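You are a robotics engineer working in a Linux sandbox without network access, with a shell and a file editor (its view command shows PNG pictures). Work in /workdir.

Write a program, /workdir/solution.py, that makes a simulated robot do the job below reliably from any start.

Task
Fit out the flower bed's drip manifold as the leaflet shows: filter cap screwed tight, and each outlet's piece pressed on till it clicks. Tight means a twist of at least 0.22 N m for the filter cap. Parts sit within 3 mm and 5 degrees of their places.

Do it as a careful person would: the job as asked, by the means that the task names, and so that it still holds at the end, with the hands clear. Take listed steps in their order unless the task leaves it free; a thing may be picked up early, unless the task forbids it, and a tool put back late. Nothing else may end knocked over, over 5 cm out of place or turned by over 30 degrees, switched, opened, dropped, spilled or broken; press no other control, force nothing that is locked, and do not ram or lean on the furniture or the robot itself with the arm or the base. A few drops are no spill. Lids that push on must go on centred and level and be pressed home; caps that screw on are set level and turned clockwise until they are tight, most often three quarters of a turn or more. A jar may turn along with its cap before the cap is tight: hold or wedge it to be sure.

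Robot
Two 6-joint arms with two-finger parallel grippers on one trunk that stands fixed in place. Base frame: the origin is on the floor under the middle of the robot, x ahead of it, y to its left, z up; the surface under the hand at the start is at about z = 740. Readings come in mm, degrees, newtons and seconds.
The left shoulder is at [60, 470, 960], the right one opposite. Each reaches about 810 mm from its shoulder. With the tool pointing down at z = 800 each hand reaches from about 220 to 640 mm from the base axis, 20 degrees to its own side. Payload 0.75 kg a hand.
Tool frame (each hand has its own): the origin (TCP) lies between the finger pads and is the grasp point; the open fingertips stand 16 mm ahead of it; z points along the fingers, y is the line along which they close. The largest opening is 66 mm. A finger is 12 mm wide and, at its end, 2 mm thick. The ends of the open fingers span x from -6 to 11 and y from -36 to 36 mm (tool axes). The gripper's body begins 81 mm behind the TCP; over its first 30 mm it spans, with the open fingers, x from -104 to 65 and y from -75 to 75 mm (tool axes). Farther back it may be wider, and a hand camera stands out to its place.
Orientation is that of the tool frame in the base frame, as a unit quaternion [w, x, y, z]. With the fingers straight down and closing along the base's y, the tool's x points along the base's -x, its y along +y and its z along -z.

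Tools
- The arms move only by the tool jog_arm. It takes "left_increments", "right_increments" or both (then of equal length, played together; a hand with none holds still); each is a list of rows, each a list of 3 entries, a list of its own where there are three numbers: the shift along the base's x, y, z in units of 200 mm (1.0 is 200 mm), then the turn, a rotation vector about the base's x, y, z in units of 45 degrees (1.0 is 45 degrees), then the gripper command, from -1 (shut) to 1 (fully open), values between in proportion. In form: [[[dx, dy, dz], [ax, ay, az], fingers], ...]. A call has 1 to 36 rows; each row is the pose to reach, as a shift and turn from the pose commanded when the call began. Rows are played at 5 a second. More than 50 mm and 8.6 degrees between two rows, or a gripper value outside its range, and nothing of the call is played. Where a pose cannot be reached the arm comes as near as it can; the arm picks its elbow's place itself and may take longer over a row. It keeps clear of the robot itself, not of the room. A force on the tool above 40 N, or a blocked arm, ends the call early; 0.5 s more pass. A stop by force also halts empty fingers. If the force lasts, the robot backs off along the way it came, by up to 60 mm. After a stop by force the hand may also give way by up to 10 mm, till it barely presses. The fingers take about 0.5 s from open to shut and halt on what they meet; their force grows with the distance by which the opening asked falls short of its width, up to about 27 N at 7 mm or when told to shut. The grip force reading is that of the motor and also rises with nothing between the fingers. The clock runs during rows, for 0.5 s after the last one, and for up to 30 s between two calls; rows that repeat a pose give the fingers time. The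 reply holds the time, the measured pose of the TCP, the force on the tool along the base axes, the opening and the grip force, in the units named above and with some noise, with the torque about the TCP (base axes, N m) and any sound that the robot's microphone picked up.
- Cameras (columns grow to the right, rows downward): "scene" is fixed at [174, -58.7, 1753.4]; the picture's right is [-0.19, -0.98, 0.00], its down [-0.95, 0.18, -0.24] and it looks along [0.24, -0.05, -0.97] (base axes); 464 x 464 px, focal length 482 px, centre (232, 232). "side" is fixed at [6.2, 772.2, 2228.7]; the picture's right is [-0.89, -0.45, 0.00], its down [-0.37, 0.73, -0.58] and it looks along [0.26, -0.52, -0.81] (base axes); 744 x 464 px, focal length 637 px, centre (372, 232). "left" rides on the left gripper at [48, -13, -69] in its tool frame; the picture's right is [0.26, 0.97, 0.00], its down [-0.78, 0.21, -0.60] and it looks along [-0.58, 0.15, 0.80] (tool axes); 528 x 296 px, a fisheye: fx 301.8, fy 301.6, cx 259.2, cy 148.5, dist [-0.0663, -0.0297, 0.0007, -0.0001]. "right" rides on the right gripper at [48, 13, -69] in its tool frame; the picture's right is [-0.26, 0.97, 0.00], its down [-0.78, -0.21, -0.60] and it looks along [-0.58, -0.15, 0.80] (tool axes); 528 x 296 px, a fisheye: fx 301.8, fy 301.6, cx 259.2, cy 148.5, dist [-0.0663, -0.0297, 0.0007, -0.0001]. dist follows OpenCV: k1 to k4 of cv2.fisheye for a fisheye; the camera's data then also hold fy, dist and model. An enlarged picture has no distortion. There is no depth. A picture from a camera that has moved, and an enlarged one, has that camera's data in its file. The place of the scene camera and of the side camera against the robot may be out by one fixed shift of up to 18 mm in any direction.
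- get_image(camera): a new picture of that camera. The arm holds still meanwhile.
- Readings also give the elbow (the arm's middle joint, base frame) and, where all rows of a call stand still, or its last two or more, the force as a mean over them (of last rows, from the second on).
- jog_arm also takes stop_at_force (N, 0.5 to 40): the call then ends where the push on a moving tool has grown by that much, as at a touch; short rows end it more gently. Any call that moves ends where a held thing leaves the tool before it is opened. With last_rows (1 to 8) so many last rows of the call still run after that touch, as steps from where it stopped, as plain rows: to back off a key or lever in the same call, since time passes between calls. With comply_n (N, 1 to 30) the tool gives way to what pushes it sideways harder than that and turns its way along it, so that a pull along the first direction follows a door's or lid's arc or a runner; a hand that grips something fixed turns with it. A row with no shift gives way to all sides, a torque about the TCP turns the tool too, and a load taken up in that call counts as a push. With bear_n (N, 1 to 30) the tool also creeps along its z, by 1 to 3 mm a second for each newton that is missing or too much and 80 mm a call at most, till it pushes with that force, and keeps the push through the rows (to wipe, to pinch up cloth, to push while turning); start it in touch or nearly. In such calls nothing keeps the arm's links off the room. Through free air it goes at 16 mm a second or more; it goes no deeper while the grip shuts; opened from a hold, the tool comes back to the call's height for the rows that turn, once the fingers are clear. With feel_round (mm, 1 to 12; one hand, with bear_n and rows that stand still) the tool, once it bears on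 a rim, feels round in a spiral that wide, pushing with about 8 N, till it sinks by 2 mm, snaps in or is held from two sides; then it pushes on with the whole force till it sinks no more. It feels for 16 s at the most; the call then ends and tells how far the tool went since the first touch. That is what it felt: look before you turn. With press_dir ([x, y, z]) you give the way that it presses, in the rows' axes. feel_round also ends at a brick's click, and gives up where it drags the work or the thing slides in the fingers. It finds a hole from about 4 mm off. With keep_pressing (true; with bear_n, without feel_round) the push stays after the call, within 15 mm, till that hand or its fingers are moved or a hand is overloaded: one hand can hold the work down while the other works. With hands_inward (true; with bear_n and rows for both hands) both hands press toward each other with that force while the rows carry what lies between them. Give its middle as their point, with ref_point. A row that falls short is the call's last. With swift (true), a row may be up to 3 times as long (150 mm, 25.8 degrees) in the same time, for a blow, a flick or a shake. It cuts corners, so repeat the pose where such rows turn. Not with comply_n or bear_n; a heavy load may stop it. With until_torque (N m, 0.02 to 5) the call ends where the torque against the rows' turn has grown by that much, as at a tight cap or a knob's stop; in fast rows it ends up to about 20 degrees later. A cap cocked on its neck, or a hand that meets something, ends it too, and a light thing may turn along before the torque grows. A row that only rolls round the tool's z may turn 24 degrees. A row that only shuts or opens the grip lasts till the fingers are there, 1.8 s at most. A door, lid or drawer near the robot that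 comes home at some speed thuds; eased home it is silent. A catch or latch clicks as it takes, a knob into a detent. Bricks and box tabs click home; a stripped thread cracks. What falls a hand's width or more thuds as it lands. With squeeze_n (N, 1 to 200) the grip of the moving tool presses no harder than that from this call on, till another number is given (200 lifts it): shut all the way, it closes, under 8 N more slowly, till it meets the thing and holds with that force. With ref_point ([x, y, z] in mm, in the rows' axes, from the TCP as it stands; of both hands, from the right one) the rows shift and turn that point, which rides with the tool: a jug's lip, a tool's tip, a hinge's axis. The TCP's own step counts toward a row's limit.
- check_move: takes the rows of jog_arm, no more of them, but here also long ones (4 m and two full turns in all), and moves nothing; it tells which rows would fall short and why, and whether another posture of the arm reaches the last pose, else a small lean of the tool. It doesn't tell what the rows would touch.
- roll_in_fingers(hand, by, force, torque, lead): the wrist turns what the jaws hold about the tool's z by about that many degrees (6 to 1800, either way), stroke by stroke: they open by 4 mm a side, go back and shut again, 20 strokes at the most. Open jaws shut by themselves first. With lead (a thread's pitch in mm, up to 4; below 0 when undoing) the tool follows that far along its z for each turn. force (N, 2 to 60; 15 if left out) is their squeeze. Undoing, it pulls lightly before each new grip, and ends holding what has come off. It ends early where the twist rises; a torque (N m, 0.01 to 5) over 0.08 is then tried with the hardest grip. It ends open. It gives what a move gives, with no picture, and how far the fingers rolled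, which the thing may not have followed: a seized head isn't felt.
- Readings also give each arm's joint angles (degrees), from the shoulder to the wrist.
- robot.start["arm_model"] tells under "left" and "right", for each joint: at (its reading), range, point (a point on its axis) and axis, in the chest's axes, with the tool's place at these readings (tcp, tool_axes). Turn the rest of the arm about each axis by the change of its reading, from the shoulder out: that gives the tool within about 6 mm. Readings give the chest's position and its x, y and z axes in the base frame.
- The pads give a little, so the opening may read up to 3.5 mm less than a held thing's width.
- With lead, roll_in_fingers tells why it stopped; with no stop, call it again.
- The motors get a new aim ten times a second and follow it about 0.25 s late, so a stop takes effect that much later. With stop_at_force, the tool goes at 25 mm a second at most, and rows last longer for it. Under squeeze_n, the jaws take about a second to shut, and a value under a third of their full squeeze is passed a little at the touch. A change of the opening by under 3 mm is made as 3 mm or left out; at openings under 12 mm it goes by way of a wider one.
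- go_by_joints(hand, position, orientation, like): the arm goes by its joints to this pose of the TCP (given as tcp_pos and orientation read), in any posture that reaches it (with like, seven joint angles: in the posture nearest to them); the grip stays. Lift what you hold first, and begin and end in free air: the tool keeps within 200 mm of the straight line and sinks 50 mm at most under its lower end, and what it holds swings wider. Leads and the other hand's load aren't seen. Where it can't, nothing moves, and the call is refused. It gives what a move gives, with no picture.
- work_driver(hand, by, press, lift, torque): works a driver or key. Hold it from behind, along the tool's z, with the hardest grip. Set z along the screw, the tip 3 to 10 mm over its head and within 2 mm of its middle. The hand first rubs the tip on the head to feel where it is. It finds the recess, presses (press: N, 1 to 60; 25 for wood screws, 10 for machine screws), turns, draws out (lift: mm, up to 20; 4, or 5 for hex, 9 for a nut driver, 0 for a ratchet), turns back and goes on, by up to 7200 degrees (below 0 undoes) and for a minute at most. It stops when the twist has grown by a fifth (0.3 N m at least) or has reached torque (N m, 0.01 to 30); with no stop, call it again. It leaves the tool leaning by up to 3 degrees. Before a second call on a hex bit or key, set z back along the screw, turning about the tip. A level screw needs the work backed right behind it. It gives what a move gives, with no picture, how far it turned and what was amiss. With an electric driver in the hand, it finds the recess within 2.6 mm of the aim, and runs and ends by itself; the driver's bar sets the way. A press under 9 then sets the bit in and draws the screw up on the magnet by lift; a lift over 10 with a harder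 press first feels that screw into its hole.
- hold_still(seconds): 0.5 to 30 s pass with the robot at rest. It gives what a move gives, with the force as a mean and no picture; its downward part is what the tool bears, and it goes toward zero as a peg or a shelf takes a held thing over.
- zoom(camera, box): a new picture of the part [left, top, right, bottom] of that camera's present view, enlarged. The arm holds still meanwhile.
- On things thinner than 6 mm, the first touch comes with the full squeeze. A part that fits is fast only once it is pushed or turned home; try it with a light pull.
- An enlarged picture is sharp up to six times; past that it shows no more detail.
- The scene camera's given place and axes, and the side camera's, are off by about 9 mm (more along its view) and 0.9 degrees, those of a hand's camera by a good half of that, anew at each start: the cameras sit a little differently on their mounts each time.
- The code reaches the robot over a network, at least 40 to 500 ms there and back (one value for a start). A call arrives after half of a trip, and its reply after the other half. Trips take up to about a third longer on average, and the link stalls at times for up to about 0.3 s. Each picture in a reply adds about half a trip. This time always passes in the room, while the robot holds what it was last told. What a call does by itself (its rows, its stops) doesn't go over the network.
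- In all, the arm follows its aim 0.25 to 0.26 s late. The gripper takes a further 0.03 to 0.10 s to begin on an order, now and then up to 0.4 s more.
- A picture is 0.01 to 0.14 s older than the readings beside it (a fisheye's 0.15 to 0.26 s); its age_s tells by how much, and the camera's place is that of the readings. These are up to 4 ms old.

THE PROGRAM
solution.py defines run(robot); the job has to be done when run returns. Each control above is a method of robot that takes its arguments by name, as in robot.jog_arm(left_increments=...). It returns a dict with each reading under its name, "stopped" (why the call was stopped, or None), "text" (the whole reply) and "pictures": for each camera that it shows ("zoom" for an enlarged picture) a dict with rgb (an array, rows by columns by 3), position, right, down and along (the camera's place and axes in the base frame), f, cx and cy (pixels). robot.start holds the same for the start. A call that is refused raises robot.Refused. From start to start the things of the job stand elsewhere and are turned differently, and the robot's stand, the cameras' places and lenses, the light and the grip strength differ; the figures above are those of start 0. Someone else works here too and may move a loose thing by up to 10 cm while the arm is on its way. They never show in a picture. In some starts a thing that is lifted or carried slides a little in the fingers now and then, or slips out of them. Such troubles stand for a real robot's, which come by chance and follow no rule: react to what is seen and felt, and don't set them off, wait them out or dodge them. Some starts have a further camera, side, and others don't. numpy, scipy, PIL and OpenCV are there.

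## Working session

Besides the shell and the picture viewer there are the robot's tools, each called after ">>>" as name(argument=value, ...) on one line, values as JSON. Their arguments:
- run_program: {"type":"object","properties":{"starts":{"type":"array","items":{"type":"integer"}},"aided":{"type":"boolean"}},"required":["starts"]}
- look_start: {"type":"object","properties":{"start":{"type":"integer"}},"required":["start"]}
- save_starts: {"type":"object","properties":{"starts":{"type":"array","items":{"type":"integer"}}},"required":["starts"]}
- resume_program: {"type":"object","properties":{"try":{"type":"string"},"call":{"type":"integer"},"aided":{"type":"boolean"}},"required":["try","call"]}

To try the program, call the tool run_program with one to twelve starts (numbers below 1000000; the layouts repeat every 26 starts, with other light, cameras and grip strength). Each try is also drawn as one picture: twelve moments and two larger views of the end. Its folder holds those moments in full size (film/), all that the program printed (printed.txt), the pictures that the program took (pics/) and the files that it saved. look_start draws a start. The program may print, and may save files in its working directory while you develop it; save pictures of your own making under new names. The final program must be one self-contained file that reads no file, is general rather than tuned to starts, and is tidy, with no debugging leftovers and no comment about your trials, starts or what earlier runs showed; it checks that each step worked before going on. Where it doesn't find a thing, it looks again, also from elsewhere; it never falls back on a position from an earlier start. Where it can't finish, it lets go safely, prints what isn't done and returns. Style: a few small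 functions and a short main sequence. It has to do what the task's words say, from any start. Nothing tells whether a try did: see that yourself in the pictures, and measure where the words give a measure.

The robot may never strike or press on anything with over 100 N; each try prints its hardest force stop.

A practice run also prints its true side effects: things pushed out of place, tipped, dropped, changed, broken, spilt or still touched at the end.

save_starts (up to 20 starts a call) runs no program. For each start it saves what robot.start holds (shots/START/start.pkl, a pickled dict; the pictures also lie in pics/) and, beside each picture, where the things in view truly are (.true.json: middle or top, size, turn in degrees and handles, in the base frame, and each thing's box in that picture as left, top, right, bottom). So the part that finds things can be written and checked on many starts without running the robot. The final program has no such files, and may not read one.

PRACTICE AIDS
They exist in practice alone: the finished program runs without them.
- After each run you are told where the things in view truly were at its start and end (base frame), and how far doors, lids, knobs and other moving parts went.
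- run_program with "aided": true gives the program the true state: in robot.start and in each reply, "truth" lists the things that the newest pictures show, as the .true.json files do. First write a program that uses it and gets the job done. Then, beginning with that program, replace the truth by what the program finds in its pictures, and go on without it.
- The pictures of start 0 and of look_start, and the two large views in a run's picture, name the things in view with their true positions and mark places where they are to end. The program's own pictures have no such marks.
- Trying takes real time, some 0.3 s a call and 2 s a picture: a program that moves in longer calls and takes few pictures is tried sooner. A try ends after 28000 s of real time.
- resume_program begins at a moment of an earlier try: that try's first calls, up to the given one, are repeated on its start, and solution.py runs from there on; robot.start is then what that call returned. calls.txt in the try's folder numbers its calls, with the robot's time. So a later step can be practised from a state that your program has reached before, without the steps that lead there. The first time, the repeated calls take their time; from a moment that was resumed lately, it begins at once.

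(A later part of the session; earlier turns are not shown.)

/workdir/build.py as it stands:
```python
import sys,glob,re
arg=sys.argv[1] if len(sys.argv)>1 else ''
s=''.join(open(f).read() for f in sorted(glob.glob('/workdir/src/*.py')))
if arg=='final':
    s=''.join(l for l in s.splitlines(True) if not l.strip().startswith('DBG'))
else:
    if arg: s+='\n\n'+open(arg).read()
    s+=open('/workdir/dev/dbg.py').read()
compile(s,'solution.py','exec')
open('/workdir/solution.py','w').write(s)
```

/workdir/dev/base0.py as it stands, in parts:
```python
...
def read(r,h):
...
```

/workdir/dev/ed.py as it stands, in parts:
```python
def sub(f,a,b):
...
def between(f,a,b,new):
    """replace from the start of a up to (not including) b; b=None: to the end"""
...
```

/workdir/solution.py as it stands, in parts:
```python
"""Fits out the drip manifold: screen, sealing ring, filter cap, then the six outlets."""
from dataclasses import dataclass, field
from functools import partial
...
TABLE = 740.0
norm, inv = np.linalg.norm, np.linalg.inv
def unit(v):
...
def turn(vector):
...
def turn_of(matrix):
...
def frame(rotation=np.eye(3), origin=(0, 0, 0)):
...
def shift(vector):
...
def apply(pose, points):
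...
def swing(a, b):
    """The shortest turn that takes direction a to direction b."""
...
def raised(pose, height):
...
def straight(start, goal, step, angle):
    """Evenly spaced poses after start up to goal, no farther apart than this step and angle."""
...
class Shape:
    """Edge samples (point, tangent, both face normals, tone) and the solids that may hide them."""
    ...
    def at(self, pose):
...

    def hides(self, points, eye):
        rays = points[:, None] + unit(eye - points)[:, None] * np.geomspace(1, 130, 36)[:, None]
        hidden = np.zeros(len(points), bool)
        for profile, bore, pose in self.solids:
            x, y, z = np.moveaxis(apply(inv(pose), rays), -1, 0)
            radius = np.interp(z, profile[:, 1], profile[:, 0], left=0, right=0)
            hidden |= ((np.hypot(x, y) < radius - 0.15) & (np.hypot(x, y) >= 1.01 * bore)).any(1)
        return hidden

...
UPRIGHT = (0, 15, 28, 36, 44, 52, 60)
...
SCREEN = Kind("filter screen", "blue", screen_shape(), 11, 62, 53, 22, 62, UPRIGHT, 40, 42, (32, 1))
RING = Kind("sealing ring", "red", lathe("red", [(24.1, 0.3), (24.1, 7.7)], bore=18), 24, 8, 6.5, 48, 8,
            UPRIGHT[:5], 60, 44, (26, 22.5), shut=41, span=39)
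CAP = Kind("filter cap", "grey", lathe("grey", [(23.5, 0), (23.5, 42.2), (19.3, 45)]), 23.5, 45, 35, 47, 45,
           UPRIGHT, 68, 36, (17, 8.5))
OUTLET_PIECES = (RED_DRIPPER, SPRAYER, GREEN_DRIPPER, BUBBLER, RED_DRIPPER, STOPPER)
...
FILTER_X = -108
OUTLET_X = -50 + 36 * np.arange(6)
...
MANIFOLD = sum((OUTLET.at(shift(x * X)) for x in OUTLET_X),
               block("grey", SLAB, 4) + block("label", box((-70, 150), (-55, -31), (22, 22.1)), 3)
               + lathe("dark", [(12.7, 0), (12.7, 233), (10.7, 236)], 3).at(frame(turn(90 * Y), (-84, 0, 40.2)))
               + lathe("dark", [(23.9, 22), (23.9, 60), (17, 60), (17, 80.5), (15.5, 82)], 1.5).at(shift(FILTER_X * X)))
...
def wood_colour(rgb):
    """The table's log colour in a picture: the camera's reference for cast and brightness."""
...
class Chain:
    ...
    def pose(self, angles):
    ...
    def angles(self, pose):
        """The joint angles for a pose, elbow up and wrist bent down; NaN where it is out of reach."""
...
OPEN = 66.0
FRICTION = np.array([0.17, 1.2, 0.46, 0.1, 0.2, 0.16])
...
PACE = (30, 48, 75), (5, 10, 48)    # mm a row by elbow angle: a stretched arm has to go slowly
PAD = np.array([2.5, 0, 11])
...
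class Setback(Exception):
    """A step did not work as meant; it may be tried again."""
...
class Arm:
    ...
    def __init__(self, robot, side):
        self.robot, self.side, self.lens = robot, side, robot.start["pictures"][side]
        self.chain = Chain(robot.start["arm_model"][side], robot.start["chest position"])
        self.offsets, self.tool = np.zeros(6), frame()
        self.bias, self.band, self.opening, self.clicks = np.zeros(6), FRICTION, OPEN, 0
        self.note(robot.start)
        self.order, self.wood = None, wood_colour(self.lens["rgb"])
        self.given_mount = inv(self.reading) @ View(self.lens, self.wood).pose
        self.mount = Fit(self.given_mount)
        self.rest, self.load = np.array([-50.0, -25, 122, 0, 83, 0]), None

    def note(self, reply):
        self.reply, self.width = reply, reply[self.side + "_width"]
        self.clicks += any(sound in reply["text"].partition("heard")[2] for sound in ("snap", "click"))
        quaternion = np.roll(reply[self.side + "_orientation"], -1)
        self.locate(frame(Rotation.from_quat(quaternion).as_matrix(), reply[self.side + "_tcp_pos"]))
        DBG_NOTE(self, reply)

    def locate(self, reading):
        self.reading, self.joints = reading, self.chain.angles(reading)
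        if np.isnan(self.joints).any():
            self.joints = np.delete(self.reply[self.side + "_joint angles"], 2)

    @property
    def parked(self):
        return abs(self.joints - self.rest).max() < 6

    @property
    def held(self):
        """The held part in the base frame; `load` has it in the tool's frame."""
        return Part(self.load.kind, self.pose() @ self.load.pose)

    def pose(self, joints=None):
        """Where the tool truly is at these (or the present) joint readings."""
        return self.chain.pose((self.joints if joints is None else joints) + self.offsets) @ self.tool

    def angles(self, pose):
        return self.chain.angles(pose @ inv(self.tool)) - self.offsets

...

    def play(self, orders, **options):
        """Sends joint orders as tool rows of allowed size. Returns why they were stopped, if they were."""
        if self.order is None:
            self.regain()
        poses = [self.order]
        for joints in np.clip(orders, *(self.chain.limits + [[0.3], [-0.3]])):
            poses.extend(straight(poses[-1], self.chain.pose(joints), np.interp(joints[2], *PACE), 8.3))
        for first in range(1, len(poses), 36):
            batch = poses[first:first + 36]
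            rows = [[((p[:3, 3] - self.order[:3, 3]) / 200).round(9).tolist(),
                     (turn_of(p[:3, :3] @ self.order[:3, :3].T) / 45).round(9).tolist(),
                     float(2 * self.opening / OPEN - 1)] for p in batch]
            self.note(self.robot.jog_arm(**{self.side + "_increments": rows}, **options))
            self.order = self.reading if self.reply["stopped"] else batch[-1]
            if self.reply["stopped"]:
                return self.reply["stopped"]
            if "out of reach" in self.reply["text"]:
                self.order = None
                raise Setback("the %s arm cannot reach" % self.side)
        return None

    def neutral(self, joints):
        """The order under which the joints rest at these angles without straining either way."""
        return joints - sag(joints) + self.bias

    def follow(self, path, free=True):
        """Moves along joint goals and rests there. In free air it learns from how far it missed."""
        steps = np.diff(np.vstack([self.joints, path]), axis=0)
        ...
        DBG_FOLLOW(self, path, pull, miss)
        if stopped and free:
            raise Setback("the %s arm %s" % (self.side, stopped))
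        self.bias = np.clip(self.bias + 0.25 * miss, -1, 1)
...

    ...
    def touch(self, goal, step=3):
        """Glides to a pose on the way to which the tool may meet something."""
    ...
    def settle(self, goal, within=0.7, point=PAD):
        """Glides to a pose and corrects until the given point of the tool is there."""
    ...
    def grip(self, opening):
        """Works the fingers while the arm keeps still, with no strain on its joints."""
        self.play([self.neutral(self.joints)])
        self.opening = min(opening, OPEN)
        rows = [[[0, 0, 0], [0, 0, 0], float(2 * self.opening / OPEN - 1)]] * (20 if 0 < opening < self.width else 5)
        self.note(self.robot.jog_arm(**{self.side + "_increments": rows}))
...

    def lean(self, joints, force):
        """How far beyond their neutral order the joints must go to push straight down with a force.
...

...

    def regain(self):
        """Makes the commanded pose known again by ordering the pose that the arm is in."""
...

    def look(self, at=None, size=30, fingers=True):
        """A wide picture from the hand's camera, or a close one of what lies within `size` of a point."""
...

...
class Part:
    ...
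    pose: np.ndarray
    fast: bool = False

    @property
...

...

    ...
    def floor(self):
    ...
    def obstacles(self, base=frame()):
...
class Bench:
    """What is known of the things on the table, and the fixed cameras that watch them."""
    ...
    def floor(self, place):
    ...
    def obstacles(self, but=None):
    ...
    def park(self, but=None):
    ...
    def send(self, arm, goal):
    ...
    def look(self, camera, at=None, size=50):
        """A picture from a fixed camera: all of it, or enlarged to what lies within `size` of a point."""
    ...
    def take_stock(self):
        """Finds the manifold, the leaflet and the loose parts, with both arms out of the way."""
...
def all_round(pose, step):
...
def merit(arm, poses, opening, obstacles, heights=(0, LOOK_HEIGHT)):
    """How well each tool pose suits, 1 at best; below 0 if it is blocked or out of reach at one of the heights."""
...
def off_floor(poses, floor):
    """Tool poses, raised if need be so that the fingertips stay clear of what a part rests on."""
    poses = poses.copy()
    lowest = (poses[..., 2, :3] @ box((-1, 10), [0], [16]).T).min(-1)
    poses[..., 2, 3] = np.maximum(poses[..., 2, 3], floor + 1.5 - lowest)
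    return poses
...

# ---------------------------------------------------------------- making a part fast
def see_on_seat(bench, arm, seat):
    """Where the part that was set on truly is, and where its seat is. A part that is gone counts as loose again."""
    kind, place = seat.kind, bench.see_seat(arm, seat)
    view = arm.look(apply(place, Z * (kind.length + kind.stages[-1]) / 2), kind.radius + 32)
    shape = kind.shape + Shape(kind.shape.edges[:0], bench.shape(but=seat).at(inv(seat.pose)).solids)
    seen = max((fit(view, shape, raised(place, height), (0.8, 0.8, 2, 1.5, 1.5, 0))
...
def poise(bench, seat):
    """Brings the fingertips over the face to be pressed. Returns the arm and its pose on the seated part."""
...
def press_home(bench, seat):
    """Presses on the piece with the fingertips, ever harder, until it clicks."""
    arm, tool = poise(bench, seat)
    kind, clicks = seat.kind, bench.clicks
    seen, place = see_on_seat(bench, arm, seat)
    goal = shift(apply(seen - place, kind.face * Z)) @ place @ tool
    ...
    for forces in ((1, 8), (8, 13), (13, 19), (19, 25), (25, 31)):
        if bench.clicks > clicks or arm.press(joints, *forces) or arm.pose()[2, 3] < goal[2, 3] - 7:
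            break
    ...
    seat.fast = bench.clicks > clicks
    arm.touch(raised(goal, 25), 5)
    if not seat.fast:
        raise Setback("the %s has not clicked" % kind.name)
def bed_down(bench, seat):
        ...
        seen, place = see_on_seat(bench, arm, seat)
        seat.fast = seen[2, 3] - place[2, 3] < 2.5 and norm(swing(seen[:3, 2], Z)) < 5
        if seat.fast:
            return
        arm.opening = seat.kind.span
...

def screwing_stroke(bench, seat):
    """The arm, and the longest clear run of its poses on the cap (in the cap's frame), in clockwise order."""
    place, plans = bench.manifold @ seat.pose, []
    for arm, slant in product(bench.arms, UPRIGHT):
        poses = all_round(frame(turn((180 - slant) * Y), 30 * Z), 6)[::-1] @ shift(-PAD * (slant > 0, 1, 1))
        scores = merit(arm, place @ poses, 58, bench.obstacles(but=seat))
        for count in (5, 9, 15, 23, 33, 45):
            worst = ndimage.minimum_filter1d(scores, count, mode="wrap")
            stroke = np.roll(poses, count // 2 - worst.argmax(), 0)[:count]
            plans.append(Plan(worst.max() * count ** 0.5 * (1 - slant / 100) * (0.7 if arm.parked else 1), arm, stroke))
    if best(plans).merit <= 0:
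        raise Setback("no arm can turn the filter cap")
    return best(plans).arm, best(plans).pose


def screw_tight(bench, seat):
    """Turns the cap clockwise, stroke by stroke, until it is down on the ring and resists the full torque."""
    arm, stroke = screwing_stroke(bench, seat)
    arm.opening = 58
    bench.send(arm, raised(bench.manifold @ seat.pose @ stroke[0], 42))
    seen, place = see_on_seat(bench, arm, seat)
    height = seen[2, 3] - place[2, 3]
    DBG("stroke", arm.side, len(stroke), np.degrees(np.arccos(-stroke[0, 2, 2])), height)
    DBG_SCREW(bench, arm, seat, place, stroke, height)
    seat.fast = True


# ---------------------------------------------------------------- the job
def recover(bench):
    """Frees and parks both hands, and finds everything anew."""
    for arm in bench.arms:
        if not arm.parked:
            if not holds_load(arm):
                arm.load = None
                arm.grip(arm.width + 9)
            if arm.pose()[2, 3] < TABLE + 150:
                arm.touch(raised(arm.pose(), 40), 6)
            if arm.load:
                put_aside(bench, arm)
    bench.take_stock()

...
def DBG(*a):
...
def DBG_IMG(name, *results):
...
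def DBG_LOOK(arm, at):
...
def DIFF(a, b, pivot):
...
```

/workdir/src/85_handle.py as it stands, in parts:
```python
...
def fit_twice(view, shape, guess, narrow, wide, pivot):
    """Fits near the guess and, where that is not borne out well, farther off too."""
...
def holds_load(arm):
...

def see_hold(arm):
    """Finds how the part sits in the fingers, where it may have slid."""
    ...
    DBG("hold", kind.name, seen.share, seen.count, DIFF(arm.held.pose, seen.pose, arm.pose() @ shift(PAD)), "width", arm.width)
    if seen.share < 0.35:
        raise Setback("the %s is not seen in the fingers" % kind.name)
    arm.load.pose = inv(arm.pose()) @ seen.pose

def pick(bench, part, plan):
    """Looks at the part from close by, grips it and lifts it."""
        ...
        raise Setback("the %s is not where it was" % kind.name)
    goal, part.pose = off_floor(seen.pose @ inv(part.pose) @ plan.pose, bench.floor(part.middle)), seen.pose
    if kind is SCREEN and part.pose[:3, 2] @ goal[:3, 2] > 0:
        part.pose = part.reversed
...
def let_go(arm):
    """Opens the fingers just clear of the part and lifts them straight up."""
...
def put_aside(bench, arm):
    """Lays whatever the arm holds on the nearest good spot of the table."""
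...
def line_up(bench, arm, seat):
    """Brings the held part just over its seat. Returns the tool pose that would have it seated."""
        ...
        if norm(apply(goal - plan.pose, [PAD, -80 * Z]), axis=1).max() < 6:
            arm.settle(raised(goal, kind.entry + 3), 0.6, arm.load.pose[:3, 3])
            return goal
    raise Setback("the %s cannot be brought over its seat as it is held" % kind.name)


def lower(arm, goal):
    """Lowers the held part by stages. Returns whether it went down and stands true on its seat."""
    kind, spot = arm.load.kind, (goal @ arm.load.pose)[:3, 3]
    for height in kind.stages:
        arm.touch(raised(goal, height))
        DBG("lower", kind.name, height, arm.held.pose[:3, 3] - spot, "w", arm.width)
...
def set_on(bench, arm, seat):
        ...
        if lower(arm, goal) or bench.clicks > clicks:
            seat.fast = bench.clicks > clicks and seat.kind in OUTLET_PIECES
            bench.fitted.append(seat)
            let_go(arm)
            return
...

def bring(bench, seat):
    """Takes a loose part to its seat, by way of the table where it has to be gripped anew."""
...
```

View /workdir/v/a.png

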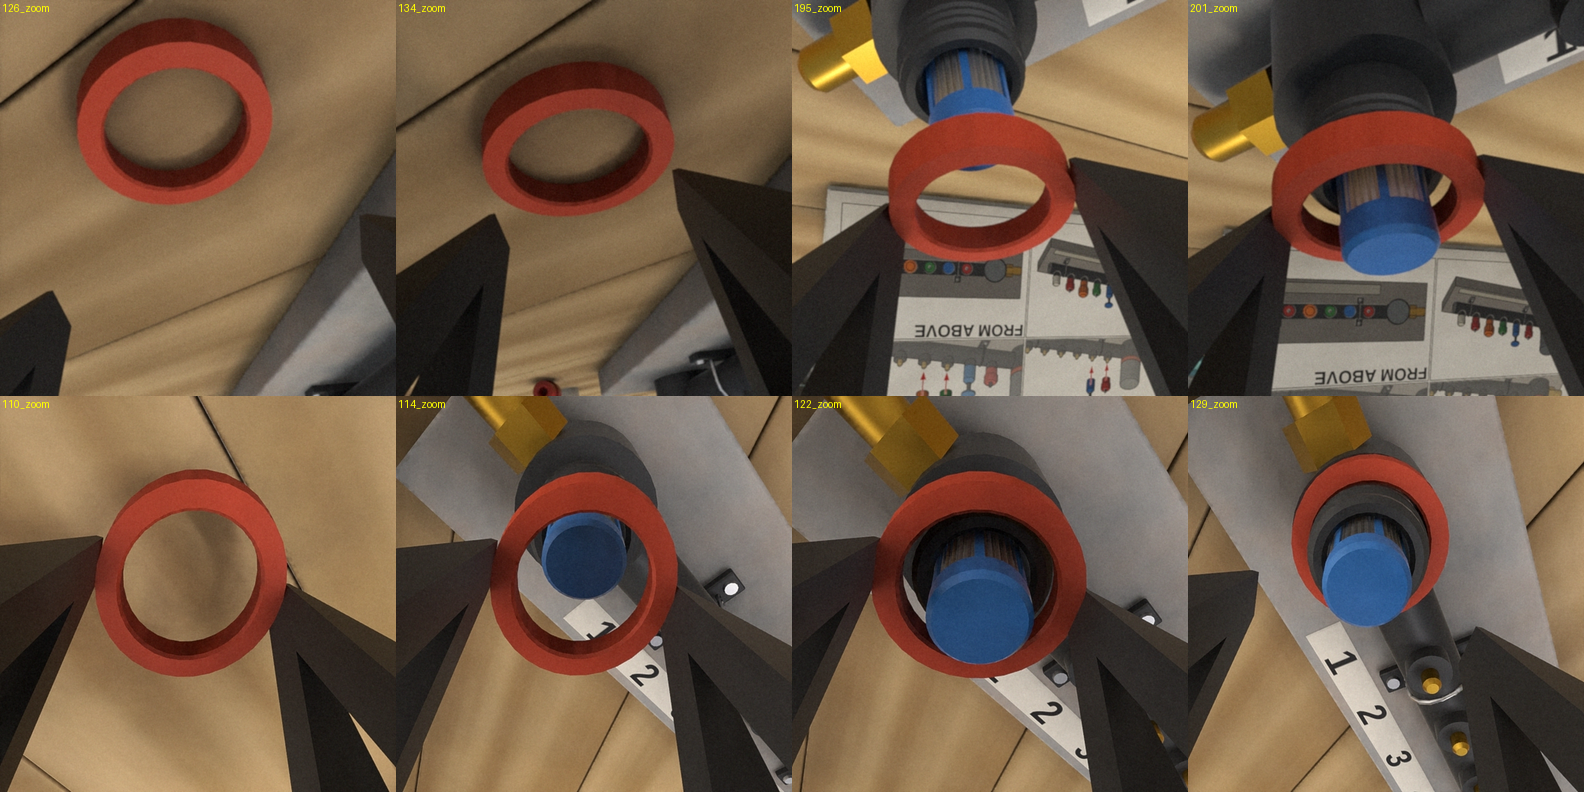

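```bash
cd /workdir && python3 - <<'E'
exec(open('/workdir/dev/ed.py').read())
sub('20','''    def hides(self''','''    def among(self, other):
        return Shape(self.edges, self.solids + other.solids)

    def hides(self''')
# arm
sub('60','self.order, self.wood = None, wood_colour(self.lens["rgb"])','self.order, self.lost, self.wood = self.reading, True, wood_colour(self.lens["rgb"])')
between('60','    def play(self','    def neutral','''    def jog(self, poses, **options):
        rows = [[((p[:3, 3] - self.order[:3, 3]) / 200).round(9).tolist(),
                 (turn_of(p[:3, :3] @ self.order[:3, :3].T) / 45).round(9).tolist(),
                 float(2 * self.opening / OPEN - 1)] for p in poses]
        self.note(self.robot.jog_arm(**{self.side + "_increments": rows}, **options))
        stopped = self.reply["stopped"] or ("cannot reach" if "out of reach" in self.reply["text"] else "")
        self.order, self.lost = (self.reading, True) if stopped else (poses[-1], self.lost)
        if "left the tool" in stopped:
            self.load = None
        return stopped

    def ordered(self, joints):
        return self.chain.pose(np.clip(joints, *(self.chain.limits + [[0.3], [-0.3]])))

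    def play(self, orders, **options):
        """Sends joint orders as tool rows of allowed size. Returns why they were stopped, if they were."""
        if self.lost:
            self.regain()
        poses, stopped = [self.order], ""
        for joints in orders:
            poses.extend(straight(poses[-1], self.ordered(joints), np.interp(joints[2], *PACE), 8.3))
        for first in range(1, len(poses), 36):
            stopped = stopped or self.jog(poses[first:first + 36], **options)
        return stopped

''')
sub('60','''        if stopped and free:
            raise Setback("the %s arm %s" % (self.side, stopped))''','''        if stopped:
            raise Setback("the %s arm %s" % (self.side, stopped))''')
between('60','        rows = [[[0, 0, 0], [0, 0, 0], float','    def lean','''        self.jog([self.order] * (20 if 0 < opening < self.width else 5))

''')
between('60','    def regain(self','    def look(self','''    def twist(self, poses, torque):
        """Turns what is gripped through these poses, bearing on it rather than lifting, until it resists."""
        path = self.angles(poses)
        steps = np.diff(path, axis=0)
        pull = np.where(abs(steps) > 0.01, np.sign(steps), np.eye(6)[1])
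        orders = self.neutral(path[1:]) + pull * self.band
        return self.play([*orders, *[orders[-1]] * 2], until_torque=torque)

    def regain(self):
        """Makes the commanded pose known again, which it is not after a stop, by ordering it outright."""
        target = self.ordered(self.neutral(self.joints))
        with suppress(self.robot.Refused):
            self.note(self.robot.go_by_joints(
                hand=self.side, position=target[:3, 3].tolist(), like=self.reply[self.side + "_joint angles"],
                orientation=np.roll(Rotation.from_matrix(target[:3, :3]).as_quat(), 1).tolist()))
            self.order, self.lost = (self.reading, True) if self.reply["stopped"] else (target, False)
        DBG("regain", self.side, self.lost)

''')
sub('10','from dataclasses import','from contextlib import suppress\nfrom dataclasses import')
# bench
sub('70','''    fast: bool = False
''','''    fast: bool = False      # it is right home on its seat
    missed: int = 0         # how often it was looked for there in vain
''')
sub('70','''    @property
    def clicks(self):
        return sum(arm.clicks for arm in self.arms)
''','''    @property
    def clicked(self):
        return any(arm.clicked for arm in self.arms)

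    def listen(self):
        for arm in self.arms:
            arm.clicked = False
''')
sub('60','self.opening, self.clicks = np.zeros(6), FRICTION, OPEN, 0','self.opening, self.clicked = np.zeros(6), FRICTION, OPEN, False')
sub('60','self.clicks += any(','self.clicked |= any(')
# plan
sub('80','floor + 1.5 - lowest','floor - lowest')
sub('80','so that the fingertips stay clear of what a part rests on','so that the fingertips go no lower than what a part rests on')
sub('30','24, 8, 6.5, 48, 8,','24, 8, 4.5, 48, 8,')
# handle
between('85','def see_hold(arm):','def pick(','''def see_hold(bench, arm):
    """Finds how the part sits in the fingers, where it may have slid."""
    if not holds_load(arm):
        raise Setback("the part is not in the fingers")
    kind, hold = arm.load.kind, arm.load.pose
    view = arm.look(arm.held.middle, max(kind.length / 2, kind.radius) + 20)
    squash = np.diag([1, (arm.width + 0.4) / kind.width if kind.shut else 1, 1, 1])
    shape = kind.shape.at(inv(hold) @ squash @ hold).among(MANIFOLD.at(inv(arm.held.pose) @ bench.manifold))
    seen = fit_twice(view, shape, arm.held.pose, (1.2, 0.5, 1.2, 2, 4, 2), (4, 0.5, 4, 3, 14, 3), arm.pose() @ shift(PAD))
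    DBG_IMG("hold", seen)
    DBG("hold", kind.name, seen.share, seen.count, DIFF(arm.held.pose, seen.pose, arm.pose() @ shift(PAD)), "width", arm.width, arm.reply[arm.side + "_gripper_force"])
    if seen.share < 0.35:
        raise Setback("the %s is not seen in the fingers" % kind.name)
    arm.load.pose = inv(arm.pose()) @ seen.pose


''')
s=open('/workdir/src/85_handle.py').read().replace('    see_hold(arm)','    see_hold(bench, arm)');open('/workdir/src/85_handle.py','w').write(s)
sub('85','''    goal, part.pose = off_floor(seen.pose @ inv(part.pose) @ plan.pose, bench.floor(part.middle)), seen.pose
''','''    goal, part.pose = off_floor(seen.pose @ inv(part.pose) @ plan.pose, bench.floor(part.middle) - 2), seen.pose
''')
between('85','def lower(arm, goal):','def bring(','''def lower(bench, arm, goal):
    """Lowers the held part by stages, giving way sideways where the seat draws it in.
    Returns whether it went down and stands true on its seat."""
    kind, spot = arm.load.kind, (goal @ arm.load.pose)[:3, 3]
    for height in kind.stages:
        aside = np.zeros(3)
        for _ in range(3):
            arm.touch(shift(aside + height * Z) @ goal)
            off = arm.held.pose[:3, 3] - spot
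            DBG("lower", kind.name, height, off, "w", arm.width)
            if off[2] < height + 1.8 or bench.clicked:
                break
            aside = np.r_[np.clip(1.3 * off[:2], -3, 3), aside[2] - 1]
        if off[2] > height + 3.5:
            return bench.clicked
        if height != kind.stages[-1]:
            arm.settle(raised(goal, height), 0.8, arm.load.pose[:3, 3])
    if bench.clicked:
        return True
    see_hold(bench, arm)
    off = arm.held.pose[:3, 3] - spot
    DBG("lowered", off, norm(swing(arm.held.pose[:3, 2], Z)))
    return norm(off[:2]) < 3.5 and off[2] < kind.stages[-1] + 4 and norm(swing(arm.held.pose[:3, 2], Z)) < 10


def set_on(bench, arm, seat):
    """Sets the held part on its seat; after misses it tries nearer and farther, where the camera is least sure."""
    for farther in (0, 0, 1.5, -1.5, 3, -3):
        goal = line_up(bench, arm, seat)
        sight = unit(((goal @ arm.load.pose) - (goal @ arm.mount.pose))[:3, 3] * (1, 1, 0))
        bench.listen()
        if lower(bench, arm, shift(farther * sight) @ goal):
            bench.fitted.append(seat)
            let_go(arm)
            return
        arm.touch(raised(goal, seat.kind.entry + 18))
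    raise Setback("the %s does not go onto its seat" % seat.kind.name)


''')
sub('85','''            arm.settle(raised(goal, kind.entry + 3), 0.6, arm.load.pose[:3, 3])
            return goal''','''            return goal''')
sub('85','''    for height in kind.stages:
        aside''','''    arm.settle(raised(goal, kind.entry + 3), 0.6, arm.load.pose[:3, 3])
    for height in kind.stages:
        aside''')
# job
sub('90','''A part that is gone counts as loose again."""''','''One that is missed twice counts as loose."""''')
sub('90','shape = kind.shape + Shape(kind.shape.edges[:0], bench.shape(but=seat).at(inv(seat.pose)).solids)','shape = kind.shape.among(bench.shape(but=seat).at(inv(seat.pose)))')
sub('90','''    if seen.share < 0.35:
''','''    seat.missed = seat.missed + 1 if seen.share < 0.35 else 0
    if seat.missed > 1:
        bench.fitted.remove(seat)
    if seat.missed:
''')
sub('90','''    arm, tool = poise(bench, seat)
    kind, clicks = seat.kind, bench.clicks
''','''    if bench.clicked:
        return
    kind, (arm, tool) = seat.kind, poise(bench, seat)
''')
sub('90','if bench.clicks > clicks or arm.press','if bench.clicked or arm.press')
sub('90','''    seat.fast = bench.clicks > clicks
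    arm.touch(raised(goal, 25), 5)
    if not seat.fast:''','''    arm.touch(raised(goal, 25), 5)
    if not bench.clicked:''')
sub('90','''        seat.fast = seen[2, 3] - place[2, 3] < 2.5 and norm(swing(seen[:3, 2], Z)) < 5
        if seat.fast:
''','''        if seen[2, 3] - place[2, 3] < 2.5 and norm(swing(seen[:3, 2], Z)) < 5:
''')
between('90','def screwing_stroke(',None,'''def screwing_stroke(bench, seat):
    """The arm that can turn the cap best, its pose on the cap, and how far clockwise it can go from there."""
    place, strokes = bench.manifold @ seat.pose, []
    for arm, slant in product(bench.arms, UPRIGHT):
        poses = all_round(frame(turn((180 - slant) * Y), 30 * Z), 6)[::-1] @ shift(-PAD * (slant > 0, 1, 1))
        scores = merit(arm, place @ poses, 58, bench.obstacles(but=seat))
        for count in (5, 9, 15, 23, 31, 39):
            worst = ndimage.minimum_filter1d(scores, count, mode="wrap")
            liking = count ** 0.5 * (1 - slant / 100) * (0.7 if arm.parked else 1)
            strokes.append((worst.max() * liking, arm, poses[worst.argmax() - count // 2], 6 * (count - 1)))
    score, *stroke = max(strokes, key=lambda s: s[0])
    if score <= 0:
        raise Setback("no arm can turn the filter cap")
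    return stroke


def turn_cap(arm, cap, tool, angle):
    """One stroke: grips the cap, turns it, lets go and turns back. Returns how far it went and whether it resisted."""
    poses = np.array([cap @ frame(turn(-a * Z), -a * PITCH / 360 * Z) @ tool for a in np.linspace(0, angle, 33)])
    arm.settle(poses[0], 1)
    arm.grip(0)
    if abs(arm.width + 1.7 - CAP.width) > 3.5:
        raise Setback("the fingers do not get round the filter cap")
    stopped = arm.twist(poses, TIGHT)
    done = norm(poses[:, :3, 1] - arm.pose()[:3, 1], axis=1).argmin()
    DBG("turn", angle, angle * done / 32, (arm.pose() - poses[done])[:3, 3].round(1), "M", arm.reply[arm.side + "_moment"], arm.width, stopped[:100])
    arm.grip(58)
    if stopped and "torque" not in stopped:
        raise Setback("the %s arm %s" % (arm.side, stopped))
    arm.follow(arm.angles(poses[:done + 1:2][::-1]))
    return angle * done / 32, bool(stopped)


def screw_tight(bench, seat):
    """Turns the cap clockwise, slowly near the end, until it has twice resisted the full torque and is seen down."""
    arm, tool, sweep = screwing_stroke(bench, seat)
    arm.opening = 58
    bench.send(arm, raised(bench.manifold @ seat.pose @ tool, 42))
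    seen, place = see_on_seat(bench, arm, seat)
    height, stalls = seen[2, 3] - place[2, 3], 0
    DBG("stroke", arm.side, sweep, np.degrees(np.arccos(-tool[2, 2])), height)
    while stalls < 2 and height > -4:
        angle = min(sweep, max((height - 2) * 360 / PITCH, 64 / (1 + stalls)))
        turned, resisted = turn_cap(arm, raised(place, max(height, 0)), tool, angle)
        height, stalls = height - turned * PITCH / 360, resisted * (1 + stalls * (turned < 20))
        DBG_LOOK(arm, apply(place, 45 * Z)) if stalls else 0
    arm.touch(raised(place @ tool, 42), 6)
    seen, place = see_on_seat(bench, arm, seat)
    if stalls < 2 or seen[2, 3] - place[2, 3] > 3.5:
        raise Setback("the filter cap is not tight yet")


# ---------------------------------------------------------------- the job
def free_hands(bench):
    """Lays down what the hands hold, and parks them."""
    for arm in bench.arms:
        if not arm.parked:
            if not holds_load(arm):
                arm.load = None
                arm.grip(arm.width + 9)
            if arm.pose()[2, 3] < TABLE + 150:
                arm.touch(raised(arm.pose(), 40), 6)
            if arm.load:
                put_aside(bench, arm)
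    bench.park()


def persist(bench, action, *arguments):
    """Does a step; after a setback it frees the hands, looks again and tries anew. Returns whether it worked."""
    for attempt in range(8):
        try:
            if attempt:
                free_hands(bench)
                bench.take_stock()
            action(bench, *arguments)
            return True
        except (Setback, bench.robot.Refused) as setback:
            print("Setback:", setback)
            DBG("SETBACK", setback)
    return False


def fit_part(bench, seat):
    if seat not in bench.fitted:
        bring(bench, seat)
    {SCREEN: bed_down, RING: bed_down, CAP: screw_tight}.get(seat.kind, press_home)(bench, seat)
    seat.fast = True


def run(robot):
    steps = [(SCREEN, FILTER_X), (RING, FILTER_X), (CAP, FILTER_X), *zip(OUTLET_PIECES, OUTLET_X)]
    bench, seats = Bench(robot), [Part(kind, shift((x, 0, kind.seat))) for kind, x in steps]
    if persist(bench, Bench.take_stock):
        persist(bench, move_hemmed_in, seats)
        if all(persist(bench, fit_part, seat) for seat in seats) and persist(bench, Bench.park):
            print("Done: the filter cap is tight and all six pieces have clicked home.")
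            return
    persist(bench, free_hands)
    print("Not done:", ", ".join(seat.kind.name for seat in seats if not seat.fast) or "parking the hands")
''')
sub('90','''# ---------------------------------------------------------------- making a part fast
''','''# ---------------------------------------------------------------- making a part fast
PITCH = 3
TIGHT = 0.26    # N m, a margin over the 0.22 that is asked for


''')
E
python3 build.py && grep -n "clicks" solution.py
```

```text
1397:    """Presses on the piece with the fingertips, ever harder, until it clicks."""
```

>>> run_program(starts=[6,16], aided=true)

```text
start 6: the program ran to its end; ended at 1507 s after 614 calls; force stops 0; side effects: none; picture: runs/019_start6/film.png
truly, at the start (base frame, mm): drip manifold middle [498.0, 13.0, 781.0], turned 141.0 degrees; filter screen middle [387.0, 260.0, 771.0], turned 118.0 degrees; sealing ring middle [593.0, 218.0, 744.0], turned -44.0 degrees; filter cap middle [484.0, 264.0, 762.0], turned 52.0 degrees; dripper middle [507.0, -272.0, 751.0], turned 17.0 degrees; sprayer middle [586.0, -360.0, 750.0], turned -139.0 degrees; dripper middle [527.0, -353.0, 751.0], turned 176.0 degrees; bubbler middle [323.0, -355.0, 752.0], turned -36.0 degrees; dripper middle [574.0, -178.0, 751.0], turned 163.0 degrees; stopper middle [634.0, -189.0, 749.0], turned -164.0 degrees
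truly, at the end (base frame, mm): drip manifold middle [498.0, 13.0, 781.0], turned 141.0 degrees; filter screen middle [581.0, -54.0, 811.0], turned 26.0 degrees; sealing ring middle [582.0, -55.0, 804.0], turned -117.0 degrees; filter cap middle [582.0, -55.0, 830.0], turned 126.0 degrees; dripper middle [425.0, 73.0, 815.0], turned -175.0 degrees; sprayer middle [509.0, 4.0, 824.0], turned 169.0 degrees; dripper middle [481.0, 27.0, 815.0], turned -175.0 degrees; bubbler middle [453.0, 50.0, 817.0], turned 177.0 degrees; dripper middle [537.0, -18.0, 815.0], turned 172.0 degrees; stopper middle [398.0, 96.0, 809.0], turned -160.0 degrees
Setback: the green dripper does not go onto its seat
Done: the filter cap is tight and all six pieces have clicked home.

start 16: the program ran to its end; ended at 1413 s after 584 calls; force stops 0; side effects: none; picture: runs/019_start16/film.png
truly, at the start (base frame, mm): drip manifold middle [469.0, -17.0, 781.0], turned -92.0 degrees; filter screen middle [321.0, -46.0, 771.0], turned 176.0 degrees; sealing ring middle [493.0, 445.0, 744.0], turned 66.0 degrees; filter cap middle [487.0, 273.0, 762.0], turned -177.0 degrees; dripper middle [650.0, -314.0, 751.0], turned -175.0 degrees; sprayer middle [349.0, -253.0, 750.0], turned 68.0 degrees; dripper middle [341.0, 104.0, 751.0], turned 155.0 degrees; bubbler middle [471.0, -296.0, 752.0], turned 14.0 degrees; dripper middle [348.0, -407.0, 751.0], turned -63.0 degrees; stopper middle [563.0, 19.0, 749.0], turned 58.0 degrees; manifold leaflet middle [734.0, 52.0, 873.0], turned -91.0 degrees
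truly, at the end (base frame, mm): drip manifold middle [469.0, -16.0, 781.0], turned -92.0 degrees; filter screen middle [472.0, 92.0, 811.0], turned -164.0 degrees; sealing ring middle [472.0, 92.0, 804.0], turned -54.0 degrees; filter cap middle [472.0, 92.0, 830.0], turned 31.0 degrees; dripper middle [470.0, 34.0, 815.0], turned 178.0 degrees; sprayer middle [469.0, -2.0, 824.0], turned 169.0 degrees; dripper middle [468.0, -38.0, 815.0], turned -180.0 degrees; bubbler middle [467.0, -74.0, 817.0], turned -88.0 degrees; dripper middle [466.0, -110.0, 815.0], turned -71.0 degrees; stopper middle [465.0, -146.0, 809.0], turned 15.0 degrees
Setback: the fingers do not get round the stopper
Done: the filter cap is tight and all six pieces have clicked home.
```

```bash
cd /workdir; for r in 019_start6 019_start16; do grep " turn \|LOOK\|stroke\|regain\|on seat filter cap" runs/$r/log.txt | sed "s/('filter screen.*('filter cap'//" | cut -c1-190; done; grep -v " mv " runs/019_start6/log.txt | grep -B42 -A14 "SETBACK" | cut -c1-120
```

```text
#1 1s regain left False
#4 11s regain right False
#168 437s on seat filter cap 0.76 159.00 [-0.1  0.4  8.9 -0.3 -0.1 -0. ]
#168 437s stroke right 84 36.00 8.85
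#174 456s turn 84 84.00 [-2.2  1.1 -3.9] M [0.71, -0.12, 0.21] 44.80 
#180 477s turn 84 84.00 [-1.3  1.3  1.3] M [0.45, -0.16, 0.2] 45.40 
#187 498s turn 84 84.00 [-0.3  1.2  0.5] M [0.46, -0.19, 0.21] 45.80 
#195 521s turn 84 84.00 [-0.5  1.5  0.5] M [0.48, -0.09, 0.22] 45.60 
#201 543s turn 84 84.00 [-0.4  1.2  2.7] M [0.35, -0.04, 0.24] 45.00 
#209 570s turn 84 84.00 [-1.1  1.3  0.5] M [0.28, -0.01, 0.18] 44.40 
#215 589s turn 84 84.00 [-0.8  1.4  1.2] M [0.34, -0.16, 0.23] 45.20 
#222 611s turn 84 84.00 [-0.9  1.5 -0.5] M [0.36, -0.22, 0.22] 45.60 
#228 630s turn 84 84.00 [-0.2  1.5  1.9] M [0.22, 0.0, 0.2] 45.80 
#234 651s turn 66.05 66.05 [-0.3  1.1  0.9] M [0.52, -0.01, 0.14] 45.20 
#240 673s turn 64.00 64.00 [-0.6  1.1  2. ] M [0.32, -0.09, 0.12] 45.60 
#248 696s turn 64.00 64.00 [-0.5  1.2  1.1] M [0.26, -0.03, 0.16] 45.80 
#257 723s turn 64.00 64.00 [-1.2  0.6 -1.7] M [0.63, -0.13, 0.17] 45.60 
#264 745s turn 64.00 64.00 [-1.5  0.5 -0.6] M [0.77, -0.04, 0.58] 44.60 
#270 756s turn 64.00 0.00 [-0.2  0.4  3. ] M [0.22, -1.0, -0.85] 44.80 stopped in row 3 (right hand): the torque grew by the amount asked; the commanded pose is now the me
#271 757s regain right False
#275 762s LOOK [, [582.0, -55.0, 830.0], 0, 126.0)]
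#280 772s turn 32.00 0.00 [-0.2 -0.3 -0.7] M [0.47, -0.46, -0.41] 44.40 stopped in row 3 (right hand): the torque grew by the amount asked; the commanded pose is now the me
#281 772s regain right False
#285 777s LOOK [, [582.0, -55.0, 830.0], 0, 126.0)]
#288 782s on seat filter cap 0.73 142.55 [ 0.   0.5 -0.1 -0.2 -0.3 -0. ]
#1 1s regain left False
#4 10s regain right False
#180 432s on seat filter cap 0.52 120.95 [-0.1  0.2  6.1  0.5 -2.3 -0. ]
#180 432s stroke left 228 0.00 6.15
#184 448s turn 228 228.00 [0.5 2.9 0.5] M [-0.52, -0.48, 0.05] 45.20 
#191 471s turn 228 228.00 [ 0.1  2.3 -2.2] M [0.53, 0.51, 0.09] 44.80 
#198 493s turn 64.00 64.00 [-1.4  0.   1.3] M [-0.41, -0.34, 0.09] 44.80 
#204 511s turn 64.00 64.00 [-1.6  0.2  1.3] M [0.2, -0.18, 0.03] 44.50 
#210 530s turn 64.00 64.00 [-2.   0.1  1.3] M [0.04, -0.25, 0.03] 44.50 
#216 549s turn 64.00 64.00 [-0.8  0.7  0.7] M [0.06, -0.08, 0.07] 44.80 
#222 567s turn 64.00 64.00 [-1.3  0.4 -0.7] M [-0.03, 0.12, 0.09] 44.80 
#228 585s turn 64.00 64.00 [-1.5  0.5  0.8] M [-0.26, -0.45, 0.06] 45.20 
#234 604s turn 64.00 64.00 [-2.2  0.3  0.7] M [-0.41, -0.4, 0.06] 45.20 
#240 621s turn 64.00 64.00 [-1.7  0.1 -0.1] M [0.46, 0.17, 0.02] 45.20 
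#246 640s turn 64.00 64.00 [-1.9 -0.  -0.4] M [-0.08, -0.26, 0.04] 44.80 
#252 655s turn 64.00 26.00 [-0.9  0.3 -1.1] M [-0.23, -0.11, -0.03] 44.50 stopped in row 15 (left hand): the torque grew by the amount asked; the commanded pose is now the me
#253 656s regain left False
#257 662s LOOK [, [472.0, 91.0, 831.0], 0, 80.0)]
#261 676s turn 32.00 27.00 [-1.1 -0.2  1.6] M [-0.59, -0.52, -0.09] 44.80 stopped in row 30 (left hand): the torque grew by the amount asked; the commanded pose is now the me
#262 677s regain left False
#266 684s LOOK [, [472.0, 91.0, 831.0], 0, 53.0)]
#270 697s turn 32.00 17.00 [-0.7  0.2 -1.3] M [-0.16, 0.19, -0.09] 44.50 stopped in row 23 (left hand): the torque grew by the amount asked; the commanded pose is now the me
#271 698s regain left False
#275 704s LOOK [, [472.0, 91.0, 830.0], 0, 31.0)]
#278 707s on seat filter cap 0.55 127.78 [-0.1 -0.1  0.1 -0.6  1.4 -0. ]
#353 936s lower sprayer 1.20 [ 1.53 -0.35  1.29] w 16.40
#354 936s hold sprayer 0.75 217.00 [ 0.1  0.  -0.1 -0.   0.1 -0. ] width 16.40 33.00
#354 936s lowered [ 0.27 -0.33  1.23] 0.24
#357 942s poise right 0.72 28.00
#359 949s seat 0.71 582.88 [-1.1 -0.4  0.2 -0.1 -0.   0. ]
#360 949s on seat sprayer 0.94 331.27 [ 0.1 -0.1  1.7 -0.2  0.  -0. ]
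#366 962s press 8 [-1.11 -0.49 -0.76] [-8.08, -8.76, 12.36]
#367 964s TEXT right ['heard: snap']
#367 964s press 13 [-0.75 -0.53 -1.84] [-2.96, -2.96, 16.88]
#368 968s PLAN green dripper right 0.57 False
#370 975s pick green dripper 0.91 [-0.1 -0.5 -0.9  0.   0.   0.1]
#377 987s hold green dripper 0.75 139.00 [ 0.5 -0.2  0.1 -0.  -0.3 -0.1] width 20.40 33.30
#381 1000s seat 0.74 652.36 [-1.4  0.6 -0.7 -0.2  0.2 -0.1]
#382 1000s hold green dripper 0.60 112.48 [ 0.  -0.   0.  -0.1  0.1 -0.1] width 20.40 33.30
#385 1007s lower green dripper 1.20 [1.38 0.1  2.16] w 20.40
#386 1007s hold green dripper 0.53 103.10 [-1.6 -0.3  4.2 -0.  -2.3  0.2] width 20.40 33.20
#386 1007s lowered [4.77 1.44 2.01] 2.49
#390 1015s seat 0.78 659.95 [-2.1  0.4 -0.5 -0.1  0.2  0.2]
#391 1015s hold green dripper 0.58 110.82 [-0.5 -0.   1.2  0.1  0.8 -0.1] width 20.40 33.10
#394 1022s lower green dripper 1.20 [1.53 1.61 8.85] w 20.40
#395 1025s lower green dripper 1.20 [3.25 3.77 8.98] w 20.40
#396 1027s lower green dripper 1.20 [4.17 5.4  9.25] w 20.40
#400 1034s seat 0.74 682.33 [ 0.5 -0.1 -1.  -0.2  0.3 -0.1]
#401 1034s hold green dripper 0.58 109.86 [-0.1 -0.   0.1  0.   0.1 -0. ] width 20.40 33.30
#403 1040s lower green dripper 1.20 [1.52 2.84 9.47] w 20.40
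#404 1042s lower green dripper 1.20 [3.58 5.86 9.48] w 20.40
#405 1045s lower green dripper 1.20 [4.59 7.1  9.61] w 20.40
#409 1052s seat 0.74 683.87 [ 0.6  0.4 -0.7 -0.1  0.2 -0. ]
#410 1052s hold green dripper 0.56 106.68 [ 0.   0.  -0.2  0.   0.  -0.1] width 20.40 33.70
#413 1060s lower green dripper 1.20 [2.28 2.01 9.24] w 20.40
#414 1062s lower green dripper 1.20 [3.76 4.22 9.26] w 20.40
#415 1065s lower green dripper 1.20 [4.26 5.73 9.21] w 20.40
#419 1072s seat 0.75 672.13 [ 0.3  0.4 -0.8 -0.1  0.2  0. ]
#420 1072s hold green dripper 0.56 107.89 [-0.  -0.  -0.1  0.1 -0.1  0.1] width 20.40 32.70
#422 1077s lower green dripper 1.20 [0.99 2.47 9.45] w 20.40
#423 1080s lower green dripper 1.20 [3.34 5.7  9.44] w 20.40
#424 1082s lower green dripper 1.20 [3.59 6.19 9.5 ] w 20.40
#428 1089s seat 0.75 673.33 [ 0.3  0.3 -0.9 -0.2  0.2 -0. ]
#429 1089s hold green dripper 0.52 108.93 [ 0.  -0.7 -0.2  1.2  0.1  0.1] width 20.40 32.70
#431 1095s lower green dripper 1.20 [1.37 2.21 9.42] w 20.40
#432 1097s lower green dripper 1.20 [3.52 5.04 9.39] w 20.40
#433 1100s lower green dripper 1.20 [4.89 5.9  9.48] w 20.40
#434 1103s SETBACK the green dripper does not go onto its seat
#444 1132s furniture scene 0.69 [495.65  10.64 740.07] 140.85 0.79 [719.45 137.29 737.69] 5.55
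#446 1132s recognise [ 506.64 -272.56  754.  ] [(0.95, 'red dripper', ([-1. , -0.3,  0. ]))]
#447 1132s recognise [352.51 -38.51 754.  ] [(0.65, 'green dripper', ([ 0.9, -0.5,  0. ]))]
#448 1132s recognise [ 320.68 -356.87  754.  ] [(0.94, 'bubbler', ([-0.8,  0.6,  0. ]))]
#449 1132s recognise [ 630.87 -190.17  754.  ] [(0.94, 'stopper', ([0., 0., 1.]))]
#449 1132s PLAN green dripper right 0.76 False
#452 1146s pick green dripper 0.73 [-0.   0.3 -0.8  0.   0.  -0.5]
#460 1160s hold green dripper 0.72 147.86 [ 1.6 -0.4 -0.  -0.2 -4.4  0.3] width 20.40 32.90
#463 1170s seat 0.71 552.30 [-1.9  0.8  0.1  0.1 -0.   0.3]
#464 1170s hold green dripper 0.72 146.93 [ 0.4  0.2 -1.8  0.1 -3.  -0.3] width 20.40 33.00
#470 1183s lower green dripper 1.20 [ 2.03 -0.27  3.91] w 20.40
#471 1185s lower green dripper 1.20 [ 2.3  -0.01  0.92] w 20.40
#472 1185s hold green dripper 0.71 142.79 [ 0.2  0.  -0.3 -0.1  0.1 -0.2] width 20.40 32.90
#472 1185s lowered [ 0.93 -0.34  1.11] 0.40
```

```bash
cd /workdir && python3 mont.py v/a.png 3 1 runs/019_start6/d0377_hold.jpg runs/019_start6/d0382_hold.jpg runs/019_start6/d0386_hold.jpg runs/019_start6/d0401_hold.jpg runs/019_start16/d0180_on_seat.jpg runs/019_start16/d0278_on_seat.jpg; sed -n 238,254p runs/019_start16/calls.txt
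cat > solution.py <<'E'
import numpy as np
def run(robot):
    def go(a,g,n=4):
        r=robot.jog_arm(left_increments=[[[0,0,0],[0,0,-a*min(k+1,2)/2/45],g] for k in range(n)])
        t=[(t['centre'],t['yaw']) for t in r.get('truth',[]) if t['name'] in('filter cap','drip manifold')]
        return r,t
    f=open('log.txt','w')
    go(0,-1,6)
    for i in range(36):
        r,t=go(4,-1)
        print(i,r['left_joint angles'][-1],r['left_moment'],r['left_width'],r['left_gripper_force'],t,r['text'].partition('heard')[2][:30],file=f,flush=True)
    go(0,.75,6)
E
```

```text
238 612.1 s jog_arm
239 614.0 s jog_arm
240 621.4 s jog_arm
241 622.2 s jog_arm
242 624.1 s jog_arm
243 629.1 s jog_arm
244 630.0 s jog_arm
245 631.8 s jog_arm
246 640.0 s jog_arm
247 640.9 s jog_arm
248 642.7 s jog_arm
249 647.7 s jog_arm
250 648.5 s jog_arm
251 650.4 s jog_arm
252 655.1 s jog_arm
253 655.9 s go_by_joints
254 656.7 s jog_arm
```

>>> resume_program(try="019_start16", call=250, aided=true)

```text
start 16: the program ran to its end; ended at 705 s after 38 calls; force stops 0; side effects: none; picture: runs/020_start16/film.png
truly, at the start (base frame, mm): drip manifold middle [469.0, -17.0, 781.0], turned -92.0 degrees; filter screen middle [321.0, -46.0, 771.0], turned 176.0 degrees; sealing ring middle [493.0, 445.0, 744.0], turned 66.0 degrees; filter cap middle [487.0, 273.0, 762.0], turned -177.0 degrees; dripper middle [650.0, -314.0, 751.0], turned -175.0 degrees; sprayer middle [349.0, -253.0, 750.0], turned 68.0 degrees; dripper middle [341.0, 104.0, 751.0], turned 155.0 degrees; bubbler middle [471.0, -296.0, 752.0], turned 14.0 degrees; dripper middle [348.0, -407.0, 751.0], turned -63.0 degrees; stopper middle [563.0, 19.0, 749.0], turned 58.0 degrees; manifold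 leaflet middle [734.0, 52.0, 873.0], turned -91.0 degrees
truly, at the end (base frame, mm): drip manifold middle [490.0, -26.0, 781.0], turned -99.0 degrees; filter screen middle [507.0, 81.0, 811.0], turned -172.0 degrees; sealing ring middle [508.0, 81.0, 804.0], turned -63.0 degrees; filter cap middle [507.0, 80.0, 830.0], turned 22.0 degrees; dripper middle [650.0, -314.0, 751.0], turned -175.0 degrees; sprayer middle [349.0, -253.0, 750.0], turned 68.0 degrees; dripper middle [341.0, 104.0, 751.0], turned 155.0 degrees; bubbler middle [471.0, -296.0, 752.0], turned 14.0 degrees; dripper middle [348.0, -407.0, 751.0], turned -63.0 degrees; stopper middle [272.0, 49.0, 749.0], turned -76.0 degrees; manifold leaflet middle [734.0, 52.0, 873.0], turned -91.0 degrees
```

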